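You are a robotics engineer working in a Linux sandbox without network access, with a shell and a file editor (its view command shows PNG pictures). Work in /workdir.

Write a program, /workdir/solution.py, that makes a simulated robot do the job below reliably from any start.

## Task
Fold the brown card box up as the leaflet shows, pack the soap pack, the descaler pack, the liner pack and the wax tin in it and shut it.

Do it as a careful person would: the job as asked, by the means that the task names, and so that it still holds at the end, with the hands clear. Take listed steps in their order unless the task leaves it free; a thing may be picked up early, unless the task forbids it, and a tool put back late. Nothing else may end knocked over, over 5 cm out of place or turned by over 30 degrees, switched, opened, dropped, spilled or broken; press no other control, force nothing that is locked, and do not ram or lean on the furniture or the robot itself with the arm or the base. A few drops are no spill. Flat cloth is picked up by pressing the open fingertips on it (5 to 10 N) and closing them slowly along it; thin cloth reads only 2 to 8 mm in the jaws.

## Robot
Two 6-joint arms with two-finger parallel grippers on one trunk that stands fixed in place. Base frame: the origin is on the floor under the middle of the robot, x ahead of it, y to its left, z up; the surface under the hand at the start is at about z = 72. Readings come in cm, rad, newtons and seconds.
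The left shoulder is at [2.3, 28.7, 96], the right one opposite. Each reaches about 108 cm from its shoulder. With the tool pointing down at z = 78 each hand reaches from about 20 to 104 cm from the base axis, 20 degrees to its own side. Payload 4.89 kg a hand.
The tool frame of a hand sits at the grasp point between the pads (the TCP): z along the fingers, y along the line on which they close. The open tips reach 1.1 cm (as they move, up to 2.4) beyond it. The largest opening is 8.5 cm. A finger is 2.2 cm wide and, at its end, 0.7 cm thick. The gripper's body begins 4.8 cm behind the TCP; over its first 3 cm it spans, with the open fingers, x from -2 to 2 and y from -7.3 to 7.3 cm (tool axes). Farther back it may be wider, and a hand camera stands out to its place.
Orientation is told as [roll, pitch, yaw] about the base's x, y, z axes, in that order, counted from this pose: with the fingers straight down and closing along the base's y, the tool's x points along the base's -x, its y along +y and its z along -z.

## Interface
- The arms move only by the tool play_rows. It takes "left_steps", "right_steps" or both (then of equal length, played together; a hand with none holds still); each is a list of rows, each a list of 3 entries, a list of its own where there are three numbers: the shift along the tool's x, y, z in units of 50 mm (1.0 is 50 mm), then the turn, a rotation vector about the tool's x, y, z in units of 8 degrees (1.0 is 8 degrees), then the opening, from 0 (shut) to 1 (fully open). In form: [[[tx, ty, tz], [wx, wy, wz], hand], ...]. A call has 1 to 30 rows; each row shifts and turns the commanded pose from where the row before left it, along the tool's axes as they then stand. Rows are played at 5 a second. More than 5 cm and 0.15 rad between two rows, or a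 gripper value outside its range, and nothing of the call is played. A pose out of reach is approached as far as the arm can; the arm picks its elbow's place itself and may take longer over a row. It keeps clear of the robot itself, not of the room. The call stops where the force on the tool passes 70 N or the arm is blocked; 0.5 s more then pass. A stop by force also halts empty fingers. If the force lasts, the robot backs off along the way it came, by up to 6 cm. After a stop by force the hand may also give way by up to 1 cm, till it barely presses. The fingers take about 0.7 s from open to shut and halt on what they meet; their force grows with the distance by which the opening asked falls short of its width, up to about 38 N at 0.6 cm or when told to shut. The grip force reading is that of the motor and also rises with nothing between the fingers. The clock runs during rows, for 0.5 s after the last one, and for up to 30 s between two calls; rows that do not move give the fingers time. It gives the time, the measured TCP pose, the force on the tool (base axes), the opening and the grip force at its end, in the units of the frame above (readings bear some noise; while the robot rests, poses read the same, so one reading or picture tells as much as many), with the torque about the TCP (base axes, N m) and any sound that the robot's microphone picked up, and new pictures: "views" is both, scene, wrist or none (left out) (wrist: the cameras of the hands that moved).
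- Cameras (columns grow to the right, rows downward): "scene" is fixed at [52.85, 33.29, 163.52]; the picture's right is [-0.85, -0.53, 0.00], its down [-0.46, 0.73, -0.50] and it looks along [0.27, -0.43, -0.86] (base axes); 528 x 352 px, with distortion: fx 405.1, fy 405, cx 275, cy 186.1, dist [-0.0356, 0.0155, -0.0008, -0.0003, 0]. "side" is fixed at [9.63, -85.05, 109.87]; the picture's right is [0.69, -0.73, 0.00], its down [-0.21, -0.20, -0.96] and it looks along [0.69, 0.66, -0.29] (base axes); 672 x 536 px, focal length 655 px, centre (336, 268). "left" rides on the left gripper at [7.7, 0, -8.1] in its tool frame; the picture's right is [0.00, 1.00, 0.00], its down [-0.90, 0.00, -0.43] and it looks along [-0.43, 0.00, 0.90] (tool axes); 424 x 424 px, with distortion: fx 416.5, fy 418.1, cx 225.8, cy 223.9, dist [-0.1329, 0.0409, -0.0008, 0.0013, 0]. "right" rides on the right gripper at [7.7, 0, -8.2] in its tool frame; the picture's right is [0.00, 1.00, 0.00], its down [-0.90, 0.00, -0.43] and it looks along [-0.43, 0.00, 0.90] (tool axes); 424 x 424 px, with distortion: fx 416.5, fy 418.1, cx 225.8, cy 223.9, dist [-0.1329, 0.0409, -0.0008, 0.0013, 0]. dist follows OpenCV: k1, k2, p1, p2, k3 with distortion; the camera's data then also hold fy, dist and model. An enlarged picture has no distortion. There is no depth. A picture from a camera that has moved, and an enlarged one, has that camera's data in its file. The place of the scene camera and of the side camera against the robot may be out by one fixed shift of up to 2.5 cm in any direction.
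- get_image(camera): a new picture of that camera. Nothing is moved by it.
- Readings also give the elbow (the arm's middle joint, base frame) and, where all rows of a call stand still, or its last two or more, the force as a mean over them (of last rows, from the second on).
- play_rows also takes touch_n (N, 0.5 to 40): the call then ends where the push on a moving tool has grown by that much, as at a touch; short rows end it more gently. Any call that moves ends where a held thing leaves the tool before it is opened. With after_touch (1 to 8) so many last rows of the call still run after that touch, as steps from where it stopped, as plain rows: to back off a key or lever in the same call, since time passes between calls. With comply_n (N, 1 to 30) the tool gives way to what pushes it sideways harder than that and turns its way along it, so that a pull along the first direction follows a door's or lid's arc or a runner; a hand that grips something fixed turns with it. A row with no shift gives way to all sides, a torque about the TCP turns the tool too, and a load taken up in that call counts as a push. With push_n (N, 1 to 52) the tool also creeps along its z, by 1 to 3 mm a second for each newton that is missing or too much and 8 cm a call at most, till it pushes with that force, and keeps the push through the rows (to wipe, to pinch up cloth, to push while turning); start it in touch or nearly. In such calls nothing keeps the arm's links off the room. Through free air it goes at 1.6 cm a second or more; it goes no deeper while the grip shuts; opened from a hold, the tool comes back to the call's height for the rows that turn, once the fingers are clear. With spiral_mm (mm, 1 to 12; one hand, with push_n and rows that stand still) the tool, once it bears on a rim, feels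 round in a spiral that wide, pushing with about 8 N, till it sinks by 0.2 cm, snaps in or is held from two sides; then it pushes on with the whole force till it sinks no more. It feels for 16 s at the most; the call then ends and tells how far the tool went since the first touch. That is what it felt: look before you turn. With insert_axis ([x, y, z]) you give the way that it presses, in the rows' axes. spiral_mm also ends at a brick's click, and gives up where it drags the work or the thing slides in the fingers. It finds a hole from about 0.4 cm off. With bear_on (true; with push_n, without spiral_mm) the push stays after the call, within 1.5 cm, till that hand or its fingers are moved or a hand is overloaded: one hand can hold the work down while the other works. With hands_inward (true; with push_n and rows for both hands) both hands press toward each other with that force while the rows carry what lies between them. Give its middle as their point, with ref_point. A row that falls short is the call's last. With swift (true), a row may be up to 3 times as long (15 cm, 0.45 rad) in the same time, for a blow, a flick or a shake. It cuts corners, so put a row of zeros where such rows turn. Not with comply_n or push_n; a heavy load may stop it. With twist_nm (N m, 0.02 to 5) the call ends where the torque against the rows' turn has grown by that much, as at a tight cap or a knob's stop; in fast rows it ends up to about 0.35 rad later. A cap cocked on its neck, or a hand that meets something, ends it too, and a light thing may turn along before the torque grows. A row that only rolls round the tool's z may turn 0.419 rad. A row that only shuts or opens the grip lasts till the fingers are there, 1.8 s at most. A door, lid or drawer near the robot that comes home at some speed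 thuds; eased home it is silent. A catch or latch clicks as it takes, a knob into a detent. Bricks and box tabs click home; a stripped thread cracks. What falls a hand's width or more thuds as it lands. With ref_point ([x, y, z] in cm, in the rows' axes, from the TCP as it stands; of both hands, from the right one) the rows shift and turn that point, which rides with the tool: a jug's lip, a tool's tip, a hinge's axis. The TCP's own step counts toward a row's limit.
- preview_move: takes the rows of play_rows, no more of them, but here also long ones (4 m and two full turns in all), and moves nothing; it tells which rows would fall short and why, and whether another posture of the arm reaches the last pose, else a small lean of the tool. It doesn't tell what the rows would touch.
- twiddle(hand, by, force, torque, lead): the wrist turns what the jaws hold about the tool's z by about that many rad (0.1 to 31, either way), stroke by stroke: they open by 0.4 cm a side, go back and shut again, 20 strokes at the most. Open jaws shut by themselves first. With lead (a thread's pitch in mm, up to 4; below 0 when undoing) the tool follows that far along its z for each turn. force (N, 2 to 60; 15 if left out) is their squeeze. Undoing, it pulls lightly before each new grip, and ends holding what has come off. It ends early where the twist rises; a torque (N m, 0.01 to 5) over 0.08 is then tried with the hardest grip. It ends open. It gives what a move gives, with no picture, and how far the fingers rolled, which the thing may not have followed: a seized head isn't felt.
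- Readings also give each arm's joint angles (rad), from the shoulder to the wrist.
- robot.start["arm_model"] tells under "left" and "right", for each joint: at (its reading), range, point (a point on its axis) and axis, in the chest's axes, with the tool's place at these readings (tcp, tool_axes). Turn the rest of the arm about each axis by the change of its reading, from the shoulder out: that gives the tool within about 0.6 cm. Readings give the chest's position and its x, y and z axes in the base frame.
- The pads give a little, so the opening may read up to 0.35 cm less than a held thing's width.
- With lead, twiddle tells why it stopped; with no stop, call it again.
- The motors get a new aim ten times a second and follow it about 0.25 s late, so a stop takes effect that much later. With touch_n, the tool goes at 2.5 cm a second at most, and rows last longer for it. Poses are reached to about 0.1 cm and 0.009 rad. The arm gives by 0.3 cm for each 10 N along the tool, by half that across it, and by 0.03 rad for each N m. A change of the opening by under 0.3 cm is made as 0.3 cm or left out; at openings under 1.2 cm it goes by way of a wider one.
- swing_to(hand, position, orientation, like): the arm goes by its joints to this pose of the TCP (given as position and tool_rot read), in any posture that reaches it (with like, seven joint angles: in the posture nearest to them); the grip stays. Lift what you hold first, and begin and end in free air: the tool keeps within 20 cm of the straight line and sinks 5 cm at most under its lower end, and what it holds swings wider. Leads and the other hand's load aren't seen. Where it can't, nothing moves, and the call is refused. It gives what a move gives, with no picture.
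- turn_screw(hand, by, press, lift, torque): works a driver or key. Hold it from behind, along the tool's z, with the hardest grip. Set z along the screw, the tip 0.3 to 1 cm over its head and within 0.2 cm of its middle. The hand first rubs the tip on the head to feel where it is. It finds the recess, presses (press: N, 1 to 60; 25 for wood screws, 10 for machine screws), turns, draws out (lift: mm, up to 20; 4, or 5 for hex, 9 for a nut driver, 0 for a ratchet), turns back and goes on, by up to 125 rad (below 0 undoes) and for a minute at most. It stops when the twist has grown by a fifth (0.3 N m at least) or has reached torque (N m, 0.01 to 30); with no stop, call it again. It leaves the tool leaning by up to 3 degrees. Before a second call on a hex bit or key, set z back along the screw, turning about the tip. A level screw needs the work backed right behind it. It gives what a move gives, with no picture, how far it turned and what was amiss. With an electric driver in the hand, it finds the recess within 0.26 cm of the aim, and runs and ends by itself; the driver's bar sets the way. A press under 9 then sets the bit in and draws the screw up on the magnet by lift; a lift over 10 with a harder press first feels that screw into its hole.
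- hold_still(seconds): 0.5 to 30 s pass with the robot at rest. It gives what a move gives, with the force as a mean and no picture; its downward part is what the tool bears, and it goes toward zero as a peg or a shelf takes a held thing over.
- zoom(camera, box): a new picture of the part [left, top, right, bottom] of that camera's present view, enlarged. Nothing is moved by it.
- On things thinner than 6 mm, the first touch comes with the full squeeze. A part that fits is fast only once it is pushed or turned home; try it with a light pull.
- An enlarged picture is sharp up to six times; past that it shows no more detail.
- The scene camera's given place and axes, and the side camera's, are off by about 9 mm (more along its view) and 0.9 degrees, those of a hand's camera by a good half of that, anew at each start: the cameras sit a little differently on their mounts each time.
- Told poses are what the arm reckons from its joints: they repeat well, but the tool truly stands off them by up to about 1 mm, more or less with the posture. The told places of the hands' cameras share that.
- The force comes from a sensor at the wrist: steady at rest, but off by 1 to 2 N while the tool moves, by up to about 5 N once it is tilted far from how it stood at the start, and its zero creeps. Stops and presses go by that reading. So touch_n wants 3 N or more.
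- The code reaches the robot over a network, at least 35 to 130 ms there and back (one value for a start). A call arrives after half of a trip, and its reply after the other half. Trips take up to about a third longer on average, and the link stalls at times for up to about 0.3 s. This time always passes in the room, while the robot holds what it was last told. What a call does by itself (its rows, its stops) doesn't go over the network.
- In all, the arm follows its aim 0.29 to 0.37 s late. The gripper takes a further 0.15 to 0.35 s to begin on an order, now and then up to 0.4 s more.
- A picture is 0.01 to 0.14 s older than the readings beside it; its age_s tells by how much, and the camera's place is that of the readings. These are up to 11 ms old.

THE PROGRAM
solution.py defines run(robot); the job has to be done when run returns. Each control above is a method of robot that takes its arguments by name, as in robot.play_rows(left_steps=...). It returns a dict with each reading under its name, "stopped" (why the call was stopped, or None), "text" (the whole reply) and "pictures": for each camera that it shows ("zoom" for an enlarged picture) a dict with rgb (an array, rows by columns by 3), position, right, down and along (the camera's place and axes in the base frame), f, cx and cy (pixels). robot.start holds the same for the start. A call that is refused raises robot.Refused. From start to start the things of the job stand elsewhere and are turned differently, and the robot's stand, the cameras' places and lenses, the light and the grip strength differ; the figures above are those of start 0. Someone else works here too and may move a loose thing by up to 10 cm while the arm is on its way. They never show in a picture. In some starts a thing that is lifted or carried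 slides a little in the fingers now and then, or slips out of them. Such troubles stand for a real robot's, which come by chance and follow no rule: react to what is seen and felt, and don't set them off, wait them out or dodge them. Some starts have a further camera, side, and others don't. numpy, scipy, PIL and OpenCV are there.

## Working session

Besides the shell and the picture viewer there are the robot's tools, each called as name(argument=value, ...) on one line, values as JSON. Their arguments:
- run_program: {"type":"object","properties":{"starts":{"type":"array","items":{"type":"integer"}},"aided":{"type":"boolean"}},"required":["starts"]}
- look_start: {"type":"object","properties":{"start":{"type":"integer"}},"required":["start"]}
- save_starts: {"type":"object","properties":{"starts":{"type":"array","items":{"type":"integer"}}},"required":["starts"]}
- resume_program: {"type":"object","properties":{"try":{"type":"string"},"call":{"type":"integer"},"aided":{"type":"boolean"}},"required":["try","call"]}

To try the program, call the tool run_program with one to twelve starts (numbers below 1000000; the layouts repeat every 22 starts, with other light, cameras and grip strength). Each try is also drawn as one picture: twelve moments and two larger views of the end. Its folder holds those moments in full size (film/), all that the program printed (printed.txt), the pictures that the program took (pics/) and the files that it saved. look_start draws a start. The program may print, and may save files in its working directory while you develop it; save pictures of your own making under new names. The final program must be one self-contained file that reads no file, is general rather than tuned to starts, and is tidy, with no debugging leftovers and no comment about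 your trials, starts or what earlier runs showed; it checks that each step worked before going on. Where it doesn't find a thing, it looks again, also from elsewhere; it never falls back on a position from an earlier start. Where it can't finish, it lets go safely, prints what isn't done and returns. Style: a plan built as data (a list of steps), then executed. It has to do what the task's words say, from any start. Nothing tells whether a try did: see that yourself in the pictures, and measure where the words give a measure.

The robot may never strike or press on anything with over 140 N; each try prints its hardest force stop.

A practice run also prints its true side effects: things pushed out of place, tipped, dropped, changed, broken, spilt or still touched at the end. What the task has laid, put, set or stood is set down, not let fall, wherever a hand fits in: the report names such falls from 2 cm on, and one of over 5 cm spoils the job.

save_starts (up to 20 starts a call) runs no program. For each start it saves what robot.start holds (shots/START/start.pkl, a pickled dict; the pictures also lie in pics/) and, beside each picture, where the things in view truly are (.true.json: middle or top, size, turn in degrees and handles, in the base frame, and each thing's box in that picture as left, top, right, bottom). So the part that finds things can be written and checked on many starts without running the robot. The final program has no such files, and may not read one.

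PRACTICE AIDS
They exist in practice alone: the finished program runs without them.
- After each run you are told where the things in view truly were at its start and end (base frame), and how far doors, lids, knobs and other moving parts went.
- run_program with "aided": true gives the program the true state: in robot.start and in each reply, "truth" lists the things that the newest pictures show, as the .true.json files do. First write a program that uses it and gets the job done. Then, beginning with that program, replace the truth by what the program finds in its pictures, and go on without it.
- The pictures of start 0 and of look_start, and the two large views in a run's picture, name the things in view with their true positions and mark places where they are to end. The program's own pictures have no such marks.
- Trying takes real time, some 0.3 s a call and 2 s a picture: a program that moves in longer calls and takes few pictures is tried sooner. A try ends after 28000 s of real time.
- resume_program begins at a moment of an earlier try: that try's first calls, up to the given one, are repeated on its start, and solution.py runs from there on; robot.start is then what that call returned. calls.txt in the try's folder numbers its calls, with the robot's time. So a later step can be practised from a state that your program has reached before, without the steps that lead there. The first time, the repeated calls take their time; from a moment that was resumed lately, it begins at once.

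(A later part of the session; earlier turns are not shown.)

```bash
cd /workdir; cat src/e_layout.py; cat devlib.py
```

```text
# ---------------------------------------------------------------- where to work

WORK_YAW = 180.0   # the front wall toward the left hand and the lid toward the right one
MIDDLE = (0, 7, 0)
BLANK = np.array([(u, v, 0) for u in np.linspace(-13.5, 13.5, 10) for v in np.linspace(-19, 33, 18)
                  if abs(u) < 8.5 or -14.5 < v < 29])
FINGER_ROOM = np.concatenate([BLANK * (1.06, 1.02, 1), [(u, v, 0) for u in (-16.5, 16.5) for v in (-5, -2, 1, 21, 24)],
                              [(u, v, 0) for u in (-3, 0, 3) for v in (-24, -21.5, 36, 39)]])
WRIST_ROOM = np.array([(u, v, 0) for u in (-6, 0, 6) for v in (-32, -26, 38, 43)])
WATCH = {"left": ((0, -12, 37), tool_axes(FRONT)), "right": ((0, 27, 37), tool_axes(BACK))}
FARTHEST = [("left", (-12.6, -8, 2), tool_axes(FRONT)), ("left", (-8.4, -3.8, 2), tool_axes(FRONT)),
            ("left", (-4, 22.8, 6), tool_axes(LEFT, FRONT, 36)), ("left", *WATCH["left"]),
            ("right", (-14.5, -3, 6), tool_axes(BACK)), ("right", (-4, -7.3, 6), tool_axes(BACK, LEFT, 20))]

Lift = namedtuple("Lift", "side pusher camera holder axes")
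Slide = namedtuple("Slide", "hand camera path")
Grip = namedtuple("Grip", "hand axes width")


def other(hand):
    return HANDS[1 - HANDS.index(hand)]


def hand_balls(pose):
    """The hand as balls: their middles and radii."""
    balls = [(0, 0, -7, 3.5), (0, 0, -13, 4.2), (0, 0, -19, 4.2), (0, 0, -25, 6),
             (7.7, 0, -9.7, 2.6), (-4, 0, -10, 2.4)]
    for s in (1, -1):
        balls += [(x, s * (pose.gap / 2 + 0.6), tip_reach(pose.gap) - 0.7, 0.7) for x in (-0.5, 0.5)]
        balls += [(0, s * (pose.gap / 2 + 1.2), -2, 1.5), (0, s * (3.9 + pose.gap / 9), -6.5, 2.4)]
    balls = np.array(balls)
    return balls[:, :3] @ pose.R.T + pose.p, balls[:, 3]


def hands_apart(a, b):
    (pa, ra), (pb, rb) = hand_balls(a), hand_balls(b)
    return np.min(cdist(pa, pb) - ra[:, None] - rb)


def cloud(parts):
    """Points all over those parts that stand up from the table."""
    points = [part[0] + UP * 100 for part in parts[:1]]
    for part in parts:
        if part[:, 2].max() > TABLE + 1:
            for a, b in itertools.combinations(part[1::2], 2):
                points += list(np.linspace(a, b, 2 + int(np.linalg.norm(b - a) / 0.8)))
    return np.array(points)


def in_the_way(places, points):
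    return [item for item, place in places.items() if item.distance(place, points).min() < 1.5]


def handle_pose(frame, side, camera, gap=0.0, height=1.5):
    return frame.tip((side * SIDE, 0, height), tool_axes(camera))._replace(gap=gap)


def grip_pose(frame, grip, height, gap):
    return frame.tip((0, 0, height + 0.7 + 0.8 * abs(grip.axes[2, 0])), grip.axes, grip.width)._replace(gap=gap)


def wide(grip):
    return min(grip.width + 2.2, OPEN)


class Layout:
    """Chooses places, ways and holds that the arms reach and that keep clear of the room's things."""

    def __init__(self, reach, room):
        self.reach, self.room = reach, room

    def crowding(self, points, wanted):
        return np.sum(np.maximum(wanted - self.room.clearance(points), 0) ** 2)

    def work_place(self, now, places):
        """A clear place near the robot where both hands reach all of the box."""
        options = []
        for x, y in itertools.product(self.room.edge + np.arange(15.7, 36), range(-40, 10)):
            frame = Frame(x, y, WORK_YAW)
            if self.room.clearance(frame.to_world(BLANK)).min() < 1.5:
                continue
            spare = min(self.reach[hand].margin([frame.tip(point, axes)]) for hand, point, axes in FARTHEST)
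            if spare > 1:
                cost = 3 * self.crowding(frame.to_world(BLANK), 5) + self.crowding(frame.to_world(WRIST_ROOM), 7)
                cost += 12 * len(in_the_way(places, frame.to_world(FINGER_ROOM))) + 20 * max(3.5 - spare, 0)
                options.append((cost + 10 * x + np.linalg.norm(frame.origin - now.origin), frame))
        if not options:
            raise Trouble("there is no free place where both hands reach the box")
        return min(options, key=lambda option: option[0])[1]

    def lift(self, frame, side):
        """How both hands can raise this side where the box lies, or None."""
        spot, options = frame.to_world((side * 15, 0, 0)), []
        if spot[0] < self.room.edge + 0.5 or self.room.clearance([spot])[0] < 2:
            return None
        for pusher, camera in itertools.product(HANDS, (FRONT, BACK)):
            holder = other(pusher)
            pushes = [frame.tip((side * u, 0, z), tool_axes(camera)) for u, z in ((15, 0), (15, 10), (7.5, 4))]
            spare = self.reach[pusher].margin(pushes)
            if spare < 1:
                continue
            for bearing, tilt, roll in itertools.product(range(-90, 91, 30), (22, 30, 38), (-90, 90)):
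                lean = yawed(bearing) @ (-side, 0, 0)
                axes = tool_axes(yawed(roll) @ lean, lean, tilt)
                holds = [frame.tip((-side * 4, 0, z), axes) for z in (0, 10)]
                least = min(spare, self.reach[holder].margin(holds), *(1 + hands_apart(holds[0], q) for q in pushes))
                leftward = (holds[0].p - 24 * holds[0].R[:, 2] - pushes[2].p)[1] * (1 if holder == "left" else -1)
                if least > 1.5 and leftward > -3:
                    merit = min(least, 4) + min(leftward, 15) / 5 - tilt / 20 + (pusher == "right")
                    options.append((merit, Lift(side, pusher, camera, holder, axes)))
        return max(options, key=lambda option: option[0], default=(0, None))[1]

    def paths(self, start, goal, places):
        """Ways that shift the box, turn it about its middle and shift it on; the best first."""
        a, b = (frame.to_world(MIDDLE)[:2] for frame in (start, goal))
        change, options = wrap(goal.yaw - start.yaw), []
        turns = [change, change - 360 * np.sign(change)] if abs(change) > 150 else [change]
        around = [(a + b) / 2 + offset for offset in itertools.product(range(-12, 13, 4), repeat=2)]
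        for pivot, angle in itertools.product([a, b] + around, turns):
            knots, path = np.array([(*a, 0), (*pivot, 0), (*pivot, angle), (*b, angle)]), []
            for p, q in zip(knots, knots[1:]):
                count = 1 + int(max(np.linalg.norm((q - p)[:2]) / 2, abs(q - p)[2] / 4))
                for x, y, turned in np.linspace(p, q, count + 1)[1:]:
                    path.append(Frame(*(vec(x, y, 0) - yawed(start.yaw + turned) @ MIDDLE)[:2], start.yaw + turned))
            swept = np.concatenate([frame.to_world(BLANK) for frame in path])
            lying = self.room.clearance(start.to_world(BLANK)).min()
            if pivot[0] > self.room.edge + 10 and self.room.clearance(swept).min() > min(2.0, lying - 0.5):
                length = np.linalg.norm(pivot - a) + np.linalg.norm(pivot - b)
                options.append((25 * len(in_the_way(places, swept)) + length, path))
        return [path for _, path in sorted(options, key=lambda option: option[0])]

    def slide(self, start, goal, places, sides):
        """A side out of `sides`, and how a hand can slide the box by it to the goal; or None."""
        for path in self.paths(start, goal, places):
            for side, hand, camera in itertools.product(sides, HANDS[::-1], (FRONT, BACK)):
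                ends = [handle_pose(frame, side, camera, height=10) for frame in (start, goal)]
                if self.reach[hand].margin(ends + [handle_pose(frame, side, camera) for frame in path]) > 1.5:
                    return side, Slide(hand, camera, path)
        return None

    def drag(self, start, places):
        """A nearby place with a free way to it, where a side can be raised."""
        options = []
        for length, bearing in itertools.product((6, 10, 14, 18), range(90, 271, 15)):
            path = [Frame(*start.origin[:2] + k * vec(cos(bearing), sin(bearing)), start.yaw)
                    for k in range(2, length + 1, 2)]
            swept = np.concatenate([frame.to_world(BLANK) for frame in path])
            if self.room.clearance(swept).min() > 1 and path[-1].to_world(MIDDLE)[0] > self.room.edge + 10:
                cost = 20 * len(in_the_way(places, swept)) + length + abs(bearing - 180) / 30
                options.append((cost, path[-2], path[-1]))
        for _, almost, goal in sorted(options, key=lambda option: option[0]):
            if any(self.lift(almost, side) and self.lift(goal, side) for side in NAMED):
                return goal
        raise Trouble("the box cannot be brought within reach of both hands")

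    def awkwardness(self, hand, pose, obstacles):
        """What speaks against this pose of a hand: infinite if it is out of reach or hits something.
        The room's things are of unknown height, so the arm passes low over them only at a cost."""
        spare = self.reach[hand].margin([pose, pose._replace(p=pose.p + UP * 9)])
        if spare < 1:
            return np.inf
        middles, radii = hand_balls(pose)
        free = np.min(cdist(middles, obstacles).min(axis=1) - radii)
        arm = self.reach[hand].balls(pose)
        middles, radii = np.concatenate([middles, arm]), np.append(radii, [5] * len(arm))
        into = np.maximum(radii + 0.5 - self.room.clearance(middles), 0)
        lowest = middles[:, 2] - radii - TABLE
        if free < 0 or into[lowest < 3].any() or lowest[radii > 2].min() < 0.8:
            return np.inf
        return max(4 - spare, 0) + 4 * max(1 - free, 0) + 2 * into[lowest < 22.5].sum()

    def grips(self, item, place, obstacles):
        """The ways to take an item, each with its cost; the best first."""
        frame, options = frame_of(place), []
        for hand, bearing, tilt in itertools.product(HANDS, range(0, 360, 30 if item.round else 90), (0, 20, 32, 42)):
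            way, lengthwise = (cos(bearing), sin(bearing)), not item.round and bearing % 180 == 90
            grip = Grip(hand, tool_axes(way, way, tilt), item.size[0 if lengthwise else 1])
            pose = grip_pose(frame, grip, 0, wide(grip))
            roll = abs(self.reach[hand].posture(pose.p, pose.R)[2])
            cost = self.awkwardness(hand, pose, obstacles) + tilt / 6 + 4 * lengthwise + roll / 90 + (hand == "right")
            if cost < np.inf:
                options.append((cost, grip))
        return sorted(options, key=lambda option: option[0])

    def spare_spot(self, place, grip, keep_off, obstacles):
        """A free place to set an item down with this grip, best where an upright hand can take it again."""
        spots, origin = table_grid(2.0).reshape(-1, 3), frame_of(place).origin
        spots = spots[(spots[:, 0] > self.room.edge + 6) & (self.room.clearance(spots) > 6)]
        spots = spots[cdist(spots[:, :2], keep_off[:, :2]).min(axis=1) > 5.6]
        options = []
        for spot in spots:
            upright = max(reach.margin([Pose(spot + UP * 12, DOWN)]) for reach in self.reach.values())
            crowded = max(12 - self.room.clearance(np.linspace(origin, spot, 8)[2:]).min(), 0)
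            options.append((min(max(4 - upright, 0) * 4, 25) + np.linalg.norm(spot - origin) / 6 + 2 * crowded, spot))
        for _, spot in sorted(options, key=lambda option: option[0]):
            for offset in (0, 45, -45):
                bearing = heading(self.reach[grip.hand].shoulder - spot) + offset
                frame = Frame(*spot[:2], bearing - heading(grip.axes[:, 0]))
                if self.awkwardness(grip.hand, grip_pose(frame, grip, 0, wide(grip)), obstacles) < 4:
                    return frame
        return None


import json,glob,os,sys,time
for f in sorted(glob.glob('/workdir/src/[a-e]_*.py')): exec(open(f).read())
from PIL import Image
np.set_printoptions(suppress=True,linewidth=200,precision=3)
def load(f,gap=8.5):
    p=json.load(open(f[:-4]+'.json'));p['rgb']=np.array(Image.open(f).convert('RGB'))
    R=np.array([p['right'],p['down'],p['along']]).T@np.array([[0,1,0],[-.903,0,-.429],[-.429,0,.903]])
    return View(os.path.basename(f)[:-4].split('_')[1],p,Pose(p['position']-R@vec(7.7,0,-8.15),R,gap))
def run_views(d): return [load(f) for f in sorted(glob.glob(d+'/pics/*.png')) if f.endswith(('left.png','right.png')) and '/000_' not in f]
def flat(x,y,yaw): return dict({k:0. for k in PANELS},x=x,y=y,yaw=yaw)
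def topix(view,q):
    x,y=q[...,0],q[...,1];k1,k2,p1,p2,k3=view.picture['dist'];r2=x*x+y*y;s=1+r2*(k1+r2*(k2+r2*k3))
    return np.stack([view.picture['cx']+view.picture['f']*(x*s+2*p1*x*y+p2*(r2+2*x*x)),view.picture['cy']+view.picture['fy']*(y*s+p1*(r2+2*y*y)+2*p2*x*y)],-1)
def overlay(E,view,parts,signal,window=4,k=2,wire=True):
    im=cv2.resize(view.picture['rgb'],None,fx=k,fy=k,interpolation=cv2.INTER_CUBIC)
    m=E.marks(view,parts,signal,window)
    if wire:
      for p in parts:
        q=view.project(p,E.mount[view.hand]);h=q[cv2.convexHull(np.float32(q*400),returnPoints=False)[:,0]]
        pts=np.concatenate([np.linspace(a,b,8) for a,b in zip(h,np.roll(h,-1,0))])
        if abs(pts).max()<1: cv2.polylines(im,[np.int32(topix(view,pts)*k*16-8)],True,(0,255,255),1,cv2.LINE_AA,4)
    for q in topix(view,m.found): cv2.circle(im,tuple(np.int32(q*k*16-8)),16,(255,0,0),-1,cv2.LINE_AA,4)
    return im
```

```bash
cd /workdir; cat lib.py ops.py
```

```text
import numpy as np, json, pickle
from scipy.spatial.transform import Rotation as Rot
R0=np.diag([-1.,1.,-1.])
def rz(a): return Rot.from_euler('z',a,degrees=True).as_matrix()
def ry(a): return Rot.from_euler('y',a,degrees=True).as_matrix()
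def rx(a): return Rot.from_euler('x',a,degrees=True).as_matrix()
def A(*a): return np.array(a,float)
def unit(v): v=np.asarray(v,float); return v/np.linalg.norm(v)
HANDS=('left','right')
MID={'left':-35,'right':15}
def split(R,h):
    z=R[:,2];ax=np.cross([0,0,-1],z);n=np.linalg.norm(ax)
    t=ax/n*np.arctan2(n,-z[2]) if n>1e-9 else np.zeros(3)
    Y=Rot.from_rotvec(t).as_matrix().T@R@R0.T
    return np.append(t,np.radians((np.degrees(np.arctan2(Y[1,0],Y[0,0]))-MID[h]+180)%360-180+MID[h]))
def join(q): return Rot.from_rotvec(q[:3]).as_matrix()@rz(np.degrees(q[3]))@R0
class Bot:
    def __init__(s,robot):
        s.robot=robot; s.r=robot.start; s.cmd={}; s.grip={}; s.T={}; s.n=0
        s.take(s.r)
        for h in HANDS:
            s.cmd[h]=s.pose(h); s.grip[h]=min(1,max(0,s.r[h+'_finger_gap']/8.5))
    def take(s,r):
        if 'left_position' in r: s.r=r
        for t in r.get('truth') or []: s.T[t['name'].replace('brown card box','box').replace('box ','')]=t
        return r
    def pose(s,h):
        return A(*s.r[h+'_position']), Rot.from_euler('xyz',s.r[h+'_tool_rot']).as_matrix()@R0
    def force(s,h): return A(*s.r[h+'_force'])
    def call(s,name,**k):
        s.n+=1
        return s.take(getattr(s.robot,name)(**k))
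    def move(s,left=None,right=None,step=3.0,ang=0.14,views='none',**kw):
        """each: list of (p,R,grip) or (p,R,grip,nrows); None keeps"""
        ways={h:w for h,w in (('left',left),('right',right)) if w is not None}
        for h in ways:
            if isinstance(ways[h],tuple): ways[h]=[ways[h]]
        n=max(len(w) for w in ways.values())
        cur={h:(s.cmd[h][0],s.cmd[h][1],s.grip[h]) for h in ways}
        seq={h:[cur[h]] for h in ways}
        for i in range(n):
            tg={};m=1
            for h,w in ways.items():
                t=w[i] if i<len(w) else (None,None,None)
                t3=tuple(cur[h][j] if (j>=len(t) or t[j] is None) else t[j] for j in range(3))
                tg[h]=(np.asarray(t3[0],float),t3[1],t3[2])
                m=max(m,int(np.ceil(np.linalg.norm(tg[h][0]-cur[h][0])/step-1e-6)),int(np.ceil(max(Rot.from_matrix(join(qa+(qb-qa)*k/8).T@join(qa+(qb-qa)*(k+1)/8)).magnitude() for qa,qb in [(split(cur[h][1],h),split(tg[h][1],h))] for k in range(8))*8/ang-1e-6)),t[3] if len(t)>3 else 1)
            for h in ways:
                p0,Ra,g0=cur[h];p1,Rb,g1=tg[h];qa,qb=split(Ra,h),split(Rb,h)
                for j in range(1,m+1):
                    seq[h].append((p0+(p1-p0)*j/m,join(qa+(qb-qa)*j/m),g1))
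                cur[h]=tg[h]
        N=len(next(iter(seq.values())))-1
        for a in range(0,N,30):
            b=min(N,a+30);args={}
            for h in ways:
                rows=[]
                for j in range(a,b):
                    p0,Ra,_=seq[h][j];p1,Rb,g=seq[h][j+1]
                    rows.append([(Ra.T@(p1-p0)/5).tolist(),(Rot.from_matrix(Ra.T@Rb).as_rotvec()/np.radians(8)).tolist(),float(g)])
                args[h+'_steps']=rows
            r=s.call('play_rows',views=views if b==N else 'none',**args,**kw)
            for h in ways:
                s.cmd[h]=seq[h][b][:2]; s.grip[h]=seq[h][b][2]
            with open('log.txt','a') as f:
                f.write(f'{s.n} t={r["time"]} '+' | '.join(f'{h[0]} cmd={np.round(s.cmd[h][0],2)} e={np.round(s.pose(h)[0]-s.cmd[h][0],2)} re={np.round(Rot.from_matrix(s.pose(h)[1]@s.cmd[h][1].T).as_rotvec(),3)} F={r[h+"_force"]}' for h in HANDS)+' '+str([l for l in r['text'].split('\n') if not l.startswith(('left','right','time','chest'))])+'\n')
            extra=[l for l in r['text'].split('\n') if not l.startswith(('left','right','time','chest','stopped'))]
            if extra: print('  NOTE',s.n,str(extra)[:200])
            for k in r:
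                if 'out of reach' in k: raise RuntimeError(k+' '+r[k])
            if r['stopped'] or 'push_n' in kw or 'comply_n' in kw:
                for h in ways: s.cmd[h]=s.pose(h)
            if r['stopped']:
                if 'held thing left' in r['stopped'] and not kw.get('touch_n'):
                    import re
                    k=a+int(re.search(r'row (\d+)',r['stopped']).group(1))
                    rest={h:[(q[0],q[1],q[2]) for q in seq[h][min(k+1,N):]] for h in ways}
                    return s.move(**rest,step=step,ang=ang,views=views,**kw)
                print('  stopped:',r['stopped'][11:70]); break
        return r
    def sync(s,*hands):
        for h in hands or HANDS:
            p,R=s.pose(h)
            if np.linalg.norm(s.force(h))>6: print('  NO SYNC, force',s.force(h))
            elif np.linalg.norm(p-s.cmd[h][0])>0.13:
                print('  sync',h,np.round(p-s.cmd[h][0],2)); s.cmd[h]=(p,s.cmd[h][1])
    def show(s,tag=''):
        o=f'[{s.n}] {tag} t={s.r["time"]:.0f}'
        for h in HANDS:
            p,R=s.pose(h)
            o+=f' | {h[0]} p={np.round(p,2)} e={np.round(p-s.cmd[h][0],2)} F={s.r[h+"_force"]} g={s.r[h+"_finger_gap"]}'
        print(o)
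    def angles(s):
        print('   ',{k:round(t['now']) for k,t in s.T.items() if 'now' in t}, s.T['box']['centre'],s.T['box']['yaw'],s.T['box']['tilt'])
def project(pic,P):
    P=np.asarray(P,float)-A(*pic['position'])
    z=P@A(*pic['along']);x=P@A(*pic['right'])/z;y=P@A(*pic['down'])/z
    if pic.get('dist') is not None:
        k1,k2,p1,p2,k3=pic['dist'];r2=x*x+y*y;q=1+r2*(k1+r2*(k2+r2*k3))
        x,y=x*q+2*p1*x*y+p2*(r2+2*x*x),y*q+p1*(r2+2*y*y)+2*p2*x*y
    return np.stack([pic['cx']+pic['f']*x,pic['cy']+pic.get('fy',pic['f'])*y],-1)
def zoom_at(b,cam,P,half):
    pic=b.robot.start['pictures'][cam] if cam in b.robot.start.get('pictures',{}) else b.cams.setdefault(cam,None) or b.call('get_image',camera=cam)['pictures'][cam]
    b.cams[cam]=pic
    q=project(pic,P);d=(A(*P)-A(*pic['position']))@A(*pic['along']);h=half*pic['f']/d
    H,W=pic['rgb'].shape[:2]
    return b.call('zoom',camera=cam,box=[max(0,q[0]-h),max(0,q[1]-h*H/W),min(W,q[0]+h),min(H,q[1]+h*H/W)])
Bot.cams={}
def frame(z,x):
    z=unit(z);x=np.asarray(x,float);x=unit(x-z*(x@z));return np.stack([x,np.cross(z,x),z],1)
def tipz(g): return float(np.interp(g,[0,.25,.5,.75,1],[2.4,2.35,2.15,1.75,1.1]))
class Box:
    def __init__(s,c,yaw): s.c=A(c[0],c[1],72.0);s.yaw=yaw;s.B=rz(yaw)
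    def P(s,u,v,z): return s.c+s.B@A(u,v,z)
    def inv(s,p): return s.B.T@(p-s.c)
    def tip(s,p,Rb,g=0,off=(0,0,0),n=1):
        """pose that puts the tip point (+off in tool axes) at box point p; Rb tool axes in box frame"""
        R=s.B@Rb
        return (s.P(*p)-R@(A(0,0,tipz(g))+A(*off)),R,g,n)
def truth_box(b):
    return Box(b.T['box']['centre'],b.T['box']['yaw'])
def look(b,*cams):
    for c in cams or ('side',): b.call('get_image',camera=c)
def st(b,X,tag='',hands=None):
    o=f'[{b.n}] {tag}'
    for h in hands or getattr(b,'watch',HANDS):
        p,R=b.pose(h);g=b.r[h+'_finger_gap']
        o+=f' |{h[0]} {np.round(X.inv(p+R[:,2]*tipz(g/8.5)),1)} F{np.round(X.B.T@b.force(h)).astype(int)} g={g}'
    new={k:t['now'] for k,t in b.T.items() if 'now' in t}
    old=getattr(b,'old',{});b.old=new
    o+=' '+' '.join(f'{"".join(w[0] for w in k.split())}={t:.0f}' for k,t in sorted(new.items()) if abs(t-old.get(k,0))>0.9)
    print(o,np.round(X.inv(A(*b.T['box']['centre'])),1),b.T['box']['yaw'],b.T['box']['tilt'])
np.set_printoptions(suppress=True)
def mf(b,X,h): return X.B.T@A(*b.r[h+'_mean force'])
def sind(a): return np.sin(np.radians(a))
def cosd(a): return np.cos(np.radians(a))
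STILL=(None,None,None,3)
def tilt(dirv,deg,cam=1):
    """fingers leaning so that the wrist lies toward dirv (box frame); camera below (1) or above (-1)"""
    d=unit([dirv[0],dirv[1],0]);return frame(-d*sind(deg)-A(0,0,cosd(deg)),d*cam)
def rise(b,X,*hands,z=14):
    w={}
    for h in hands:
        p,R=b.cmd[h];w[h]=(A(p[0],p[1],max(p[2],72+z+2.4)),R,None)
    b.move(**w)
def other(h): return 'left' if h=='right' else 'right'
def hold(b,X,h,u,v,dirv,deg=25,depth=1.5,zfrom=12,cam=1):
    R=tilt(dirv,deg,cam);z0=.3+1.1*sind(deg)
    b.move(**{h:[X.tip((u,v,zfrom),R),X.tip((u,v,z0+.6),R),STILL]});b.sync(h)
    b.move(**{h:X.tip((u,v,z0-depth),R)},step=.4)
def seen(b):
    b.call('get_image',camera='left');b.call('get_image',camera='right')
def over_side(b,X,h,s,v,xdir,P=None):
    if P is None:
        d,P=edge_frame(X,(s,0),v,xdir)
        b.move(**{h:[P(11,12),P(11,3.5),STILL]});b.sync(h);w=[]
    else: w=[P(13,1),P(11.3,2)]
    w+=[P(8.4+4*cosd(c),.15+4*sind(c)) for c in np.linspace(90,140,6)]+[P(4.7,2),P(4.6,1.1),STILL]
    b.move(**{h:w},step=.6,views='wrist');st(b,X,'over')
    b.move(**{h:[P(5.5,3),P(10,5.5),P(12,12)]},step=1.5,views='wrist');st(b,X,'rel')
def ear(b,X,h,s,e,xdir,amax=148):
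    R=frame([0,0,-1],xdir)
    P=lambda a,z=2.2,r=4.2:X.tip((s*(8.4-r*sind(a)),e*(8.02+r*cosd(a)),z),R,0)
    b.move(**{h:[P(-85,12),P(-85),STILL]});b.sync(h)
    b.move(**{h:[P(a) for a in np.linspace(-70,amax-20,14)]+[STILL]},step=1.2,views='wrist');st(b,X,'ear')
    b.move(**{h:[P(a) for a in np.linspace(amax-35,40,5)]+[P(40,12)]},step=2,views='wrist');st(b,X,'rel')
def edge_frame(X,d,w,xdir):
    d=A(d[0],d[1],0);lat=A(abs(d[1]),abs(d[0]),0)*w
    R=frame([0,0,-1],xdir);off=(0,-.65*np.sign(R[:,1]@d),0)
    return d,lambda r,z,n=1,e=1:X.tip(lat+d*r+A(0,0,z),R,0,A(*off)*e,n)
def lift_edge(b,X,h,d,w,H,L,xdir,N=22,zfrom=12):
    o=other(h);d,P=edge_frame(X,d,w,xdir);E=H+L
    b.move(**{h:[P(E+1,zfrom),P(E+1,1),STILL]});b.sync(h)
    b.move(**{h:P(E+.8,-.15)},step=.4)
    r=E-.9;p0=b.cmd[o][0];out=X.B@d
    b.move(**{h:[P(r,-.15,5),STILL],o:[(p0+.4*out,None,None)]},step=.4)
    for i in range(3):
        e=N-mf(b,X,h)@d
        if abs(e)<2.5: break
        r-=e/25*.7;p0=p0+out*e/25*.5
        b.move(**{h:[P(r,-.15,2),STILL],o:[(p0+.4*out,None,None)]},step=.4)
    ov=E-.1-r
    w=[P(H+(L-.1)*cosd(a)-ov*(cosd(a)+.25*sind(a)),L*sind(a)-.8*(sind(a)-.25*cosd(a))*min(1,a/15)) for a in range(5,66,5)]
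    b.move(**{h:w[:4]},step=.6,views='wrist');st(b,X,'up')
    b.move(**{h:w[4:8]},step=.6,views='wrist');st(b,X,'up')
    b.move(**{h:w[8:],o:[(p0,None,None)]*5},step=.6,views='wrist');st(b,X,'up')
    b.move(**{h:[P(H+.6*L,L+.4),P(E+.8,L-1),P(E+.8,1.0)]},step=1.2,views='wrist');st(b,X,'rel')
    return P
def crease_front(b,X,h,xdir):
    P=lift_edge(b,X,h,(0,-1),0,13.6,4.9,xdir)
    H=13.5
    b.move(**{h:[P(H+4.5,1),P(H+2.9,1.9),P(H+.35,3.2)]},step=.6,views='wrist');st(b,X,'90')
    b.move(**{h:[P(H+3.3*cosd(c),.5+3.2*sind(c)) for c in np.linspace(90,135,4)]},step=.6,views='wrist');st(b,X,'135')
    b.move(**{h:[P(H+3.3*cosd(c),.5+3.2*sind(c)) for c in np.linspace(145,160,3)]+[STILL]},step=.6,views='wrist');st(b,X,'180')
    zoom_at(b,'side',X.P(0,-8,4),12)
    b.move(**{h:[P(H-3,3),P(H-1,6.5),P(H+3,9)]},step=1.5,views='wrist');st(b,X,'rel')
    zoom_at(b,'side',X.P(0,-8,4),12)
def crimp(b,X,h,xdir):
    def G(Bv,Bz,t,gap,n=1,cmd=None):
        R=frame([0,sind(t),-cosd(t)],xdir);sy=np.sign(R[1,1])
        p,Rw,g,n=X.tip((0,Bv,Bz),R,gap/8.5,(0,-sy*gap/2,0),n)
        return p,Rw,(gap if cmd is None else cmd)/8.5,n
    b.move(**{h:[G(-17,6,35,8.5),G(-16,.9,35,8.5),STILL]});b.sync(h)
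    b.move(**{h:[G(-15,.4,35,8.5),G(-13.4,.4,35,8.5),STILL]},step=.4,views='wrist');st(b,X,'touch')
    for a in (10,20,35):
        b.move(**{h:[G(-8.4-4.9*cosd(a),.3+4.4*sind(a)-.02*a,35+a/4,8.5)]},step=.4,views='wrist');st(b,X,f'lift {a}')
    b.move(**{h:[G(-10.3,2.6,48,8.5),G(-8.2,3.2,54,8.5)]},step=.4,views='wrist');st(b,X,'up')
    zoom_at(b,'side',X.P(0,-8,4),12)
    b.move(**{h:[G(-8.2,3.2,54,8.5-4*k/8,1) for k in range(1,9)]+[STILL]},views='wrist');st(b,X,'shut to 5.3')
    def W(psi):
        k=(90+psi)/2;Aa=A(-8.4+.65*sind(k)+3*cosd(psi)+.15*sind(psi),5.05+.65*cosd(k)-3*sind(psi)+.15*cosd(psi))
        zB=3-psi/90;d=Aa-A(-8.55,zB);return G(-8.4,zB,np.degrees(np.arctan2(d[1],d[0])),np.linalg.norm(d),2)
    for a in (0,30,60):
        b.move(**{h:[W(a+k) for k in (7.5,15,22.5,30)]+[STILL]},views='wrist');st(b,X,f'psi {a+30}');print(b.r[h+'_gripper_force'])
        zoom_at(b,'side',X.P(0,-8,4),12)
    b.move(**{h:[G(-8.55,2,0,.95,6,0)]},views='wrist');st(b,X,'pinch')
    b.move(**{h:[G(-8.55,2,0,.95,6,4),G(-8.55,12,0,.95,1,4)]},views='wrist');st(b,X,'rel')
    zoom_at(b,'side',X.P(0,-8,4),12)
def fold_flat(b,X,h,d,w,H,L,xdir,zend=.3,wait=0,rc=None):
    P=lift_edge(b,X,h,d,w,H,L,xdir)
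    rc=rc or .68*L
    b.move(**{h:[P(H+L-.4,1),P(H+.6*L,1.6),P(H+.35,rc)]},step=.6,views='wrist');st(b,X,'90')
    b.move(**{h:[P(H+rc*cosd(c),.4+rc*sind(c)) for c in np.linspace(100,165,7)]+[STILL]},step=.6,views='wrist');st(b,X,'165')
    b.move(**{h:[P(H-rc,zend),STILL]},step=.3,views='wrist');st(b,X,'flat')
    if wait: b.call('hold_still',seconds=wait)
    b.move(**{h:[P(H-rc,2),P(H-1,L+1.5),P(H+1,12)]},step=1.5,views='wrist');st(b,X,'rel')
def lid_pt(phi,th,s,n=0):
    """(v,z) of a point s along the lid, n outward of its mid plane"""
    a=phi+th
    return A(8.4+4.9*cosd(phi)+s*cosd(a)+n*sind(a),.15+4.9*sind(phi)+s*sind(a)-n*cosd(a))
def lid_lift(b,X,h,s=1,al=98,t=30):
    w=A(s*cosd(al),0,sind(al));z=-(w*cosd(t)+A(0,1,0)*sind(t));R=frame(z,[0,-1,0])
    def G(phi,gap,up=0,n=1):
        q=A(s*8.05,24.5-8.4,0)+1.9*w-up*z
        p,Rw,_,_=X.tip(A(0,8.4,.15)+rx(phi)@q,rx(phi)@R,0)
        return p,Rw,gap/8.5,n
    b.move(**{h:[G(0,4,10),G(0,4),STILL]});b.sync(h)
    b.move(**{h:[G(0,0,0,7)]},views='wrist');st(b,X,'pinched')
    b.move(**{h:[G(a,0) for a in range(5,61,5)]+[(None,None,None,8)]},views='both');b.call('get_image',camera='side');st(b,X,'lifted')
    b.move(**{h:[G(a,0) for a in range(55,29,-5)]+[G(30,4,0,5),G(30,4,8)]},views='both');b.call('get_image',camera='side');st(b,X,'rel')
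def pusher(X,t=48):
    R=frame([0,-sind(t),-cosd(t)],[0,-1,0])
    def Q(phi,th,s=13,extra=0,n=1,u=0):
        a=phi+th;nrm=A(0,sind(a),-cosd(a))
        v,z=lid_pt(phi,th,s,.15+1.1*abs(R[:,0]@nrm)+extra)
        return X.tip((u,v,z),R,0,n=n)
    return Q,R
def flap_pt(th,al,f,n=0):
    a=90+th+al
    return lid_pt(90,th,15.8)+A(f*cosd(a)+n*sind(a),f*sind(a)-n*cosd(a))
def tucker(X,t=20):
    R=frame([0,sind(t),-cosd(t)],[0,-1,0])
    def K(th,al,f=2,n=0,k=1):
        v,z=flap_pt(th,al,f,.15+n)
        return X.tip((0,v,z),R,0,(-1.1,0,0),k)
    return K,R
ITEMS=[('wax tin',5.4,(3.1,4.0),0),('descaler pack',4.2,(-3.4,3.4),90),('soap pack',4.5,(3.2,-2.9),0),('liner pack',4.4,(-3.2,-2.8),0)]
def wrap(a,mid=0,per=360): return (a-mid+per/2)%per-per/2+mid
def pack(b,X,h,name,w,at,turn):
    t=b.T[name];c=A(*t['centre'])
    y1=wrap(X.yaw+90+turn,-35,180);y0=y1 if 'tin' in name else wrap(t['yaw'],-35,180)
    G=lambda p,z,yaw,gap,n=1:(A(p[0],p[1],72+z+tipz(w/8.5)),rz(yaw)@R0,gap/8.5,n)
    b.move(**{h:[G(c,10,y0,w+2.5),G(c,3,y0,w+2.5),STILL]});b.sync(h)
    b.move(**{h:[G(c,.7,y0,w+2.5),G(c,.7,y0,w+.6,4)]},step=1.5)
    f0=A(*b.call('hold_still',seconds=1)[h+'_mean force'])
    b.move(**{h:[G(c,.7,y0,w-.3,5),G(c,9,y0,w-.3),STILL]})
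    f1=A(*b.call('hold_still',seconds=1)[h+'_mean force']);print(name,'weight',f1-f0,b.r[h+'_finger_gap'],b.r[h+'_gripper_force'])
    p=X.P(*at,0)
    b.move(**{h:[G(p,9,y1,w-.3),G(p,4,y1,w-.3),STILL]});b.sync(h)
    b.move(**{h:[G(p,1.05,y1,w-.3),STILL]},step=.6,views='wrist');st(b,X,'down',[h])
    b.move(**{h:[G(p,1.05,y1,w+.6,5)]},views='wrist');st(b,X,'open',[h])
    b.move(**{h:[G(p,3,y1,w+.6,3),G(p,12,y1,w+.6)]},views='both');print(name,np.round(X.inv(A(*b.T[name]['centre'])),1))
```

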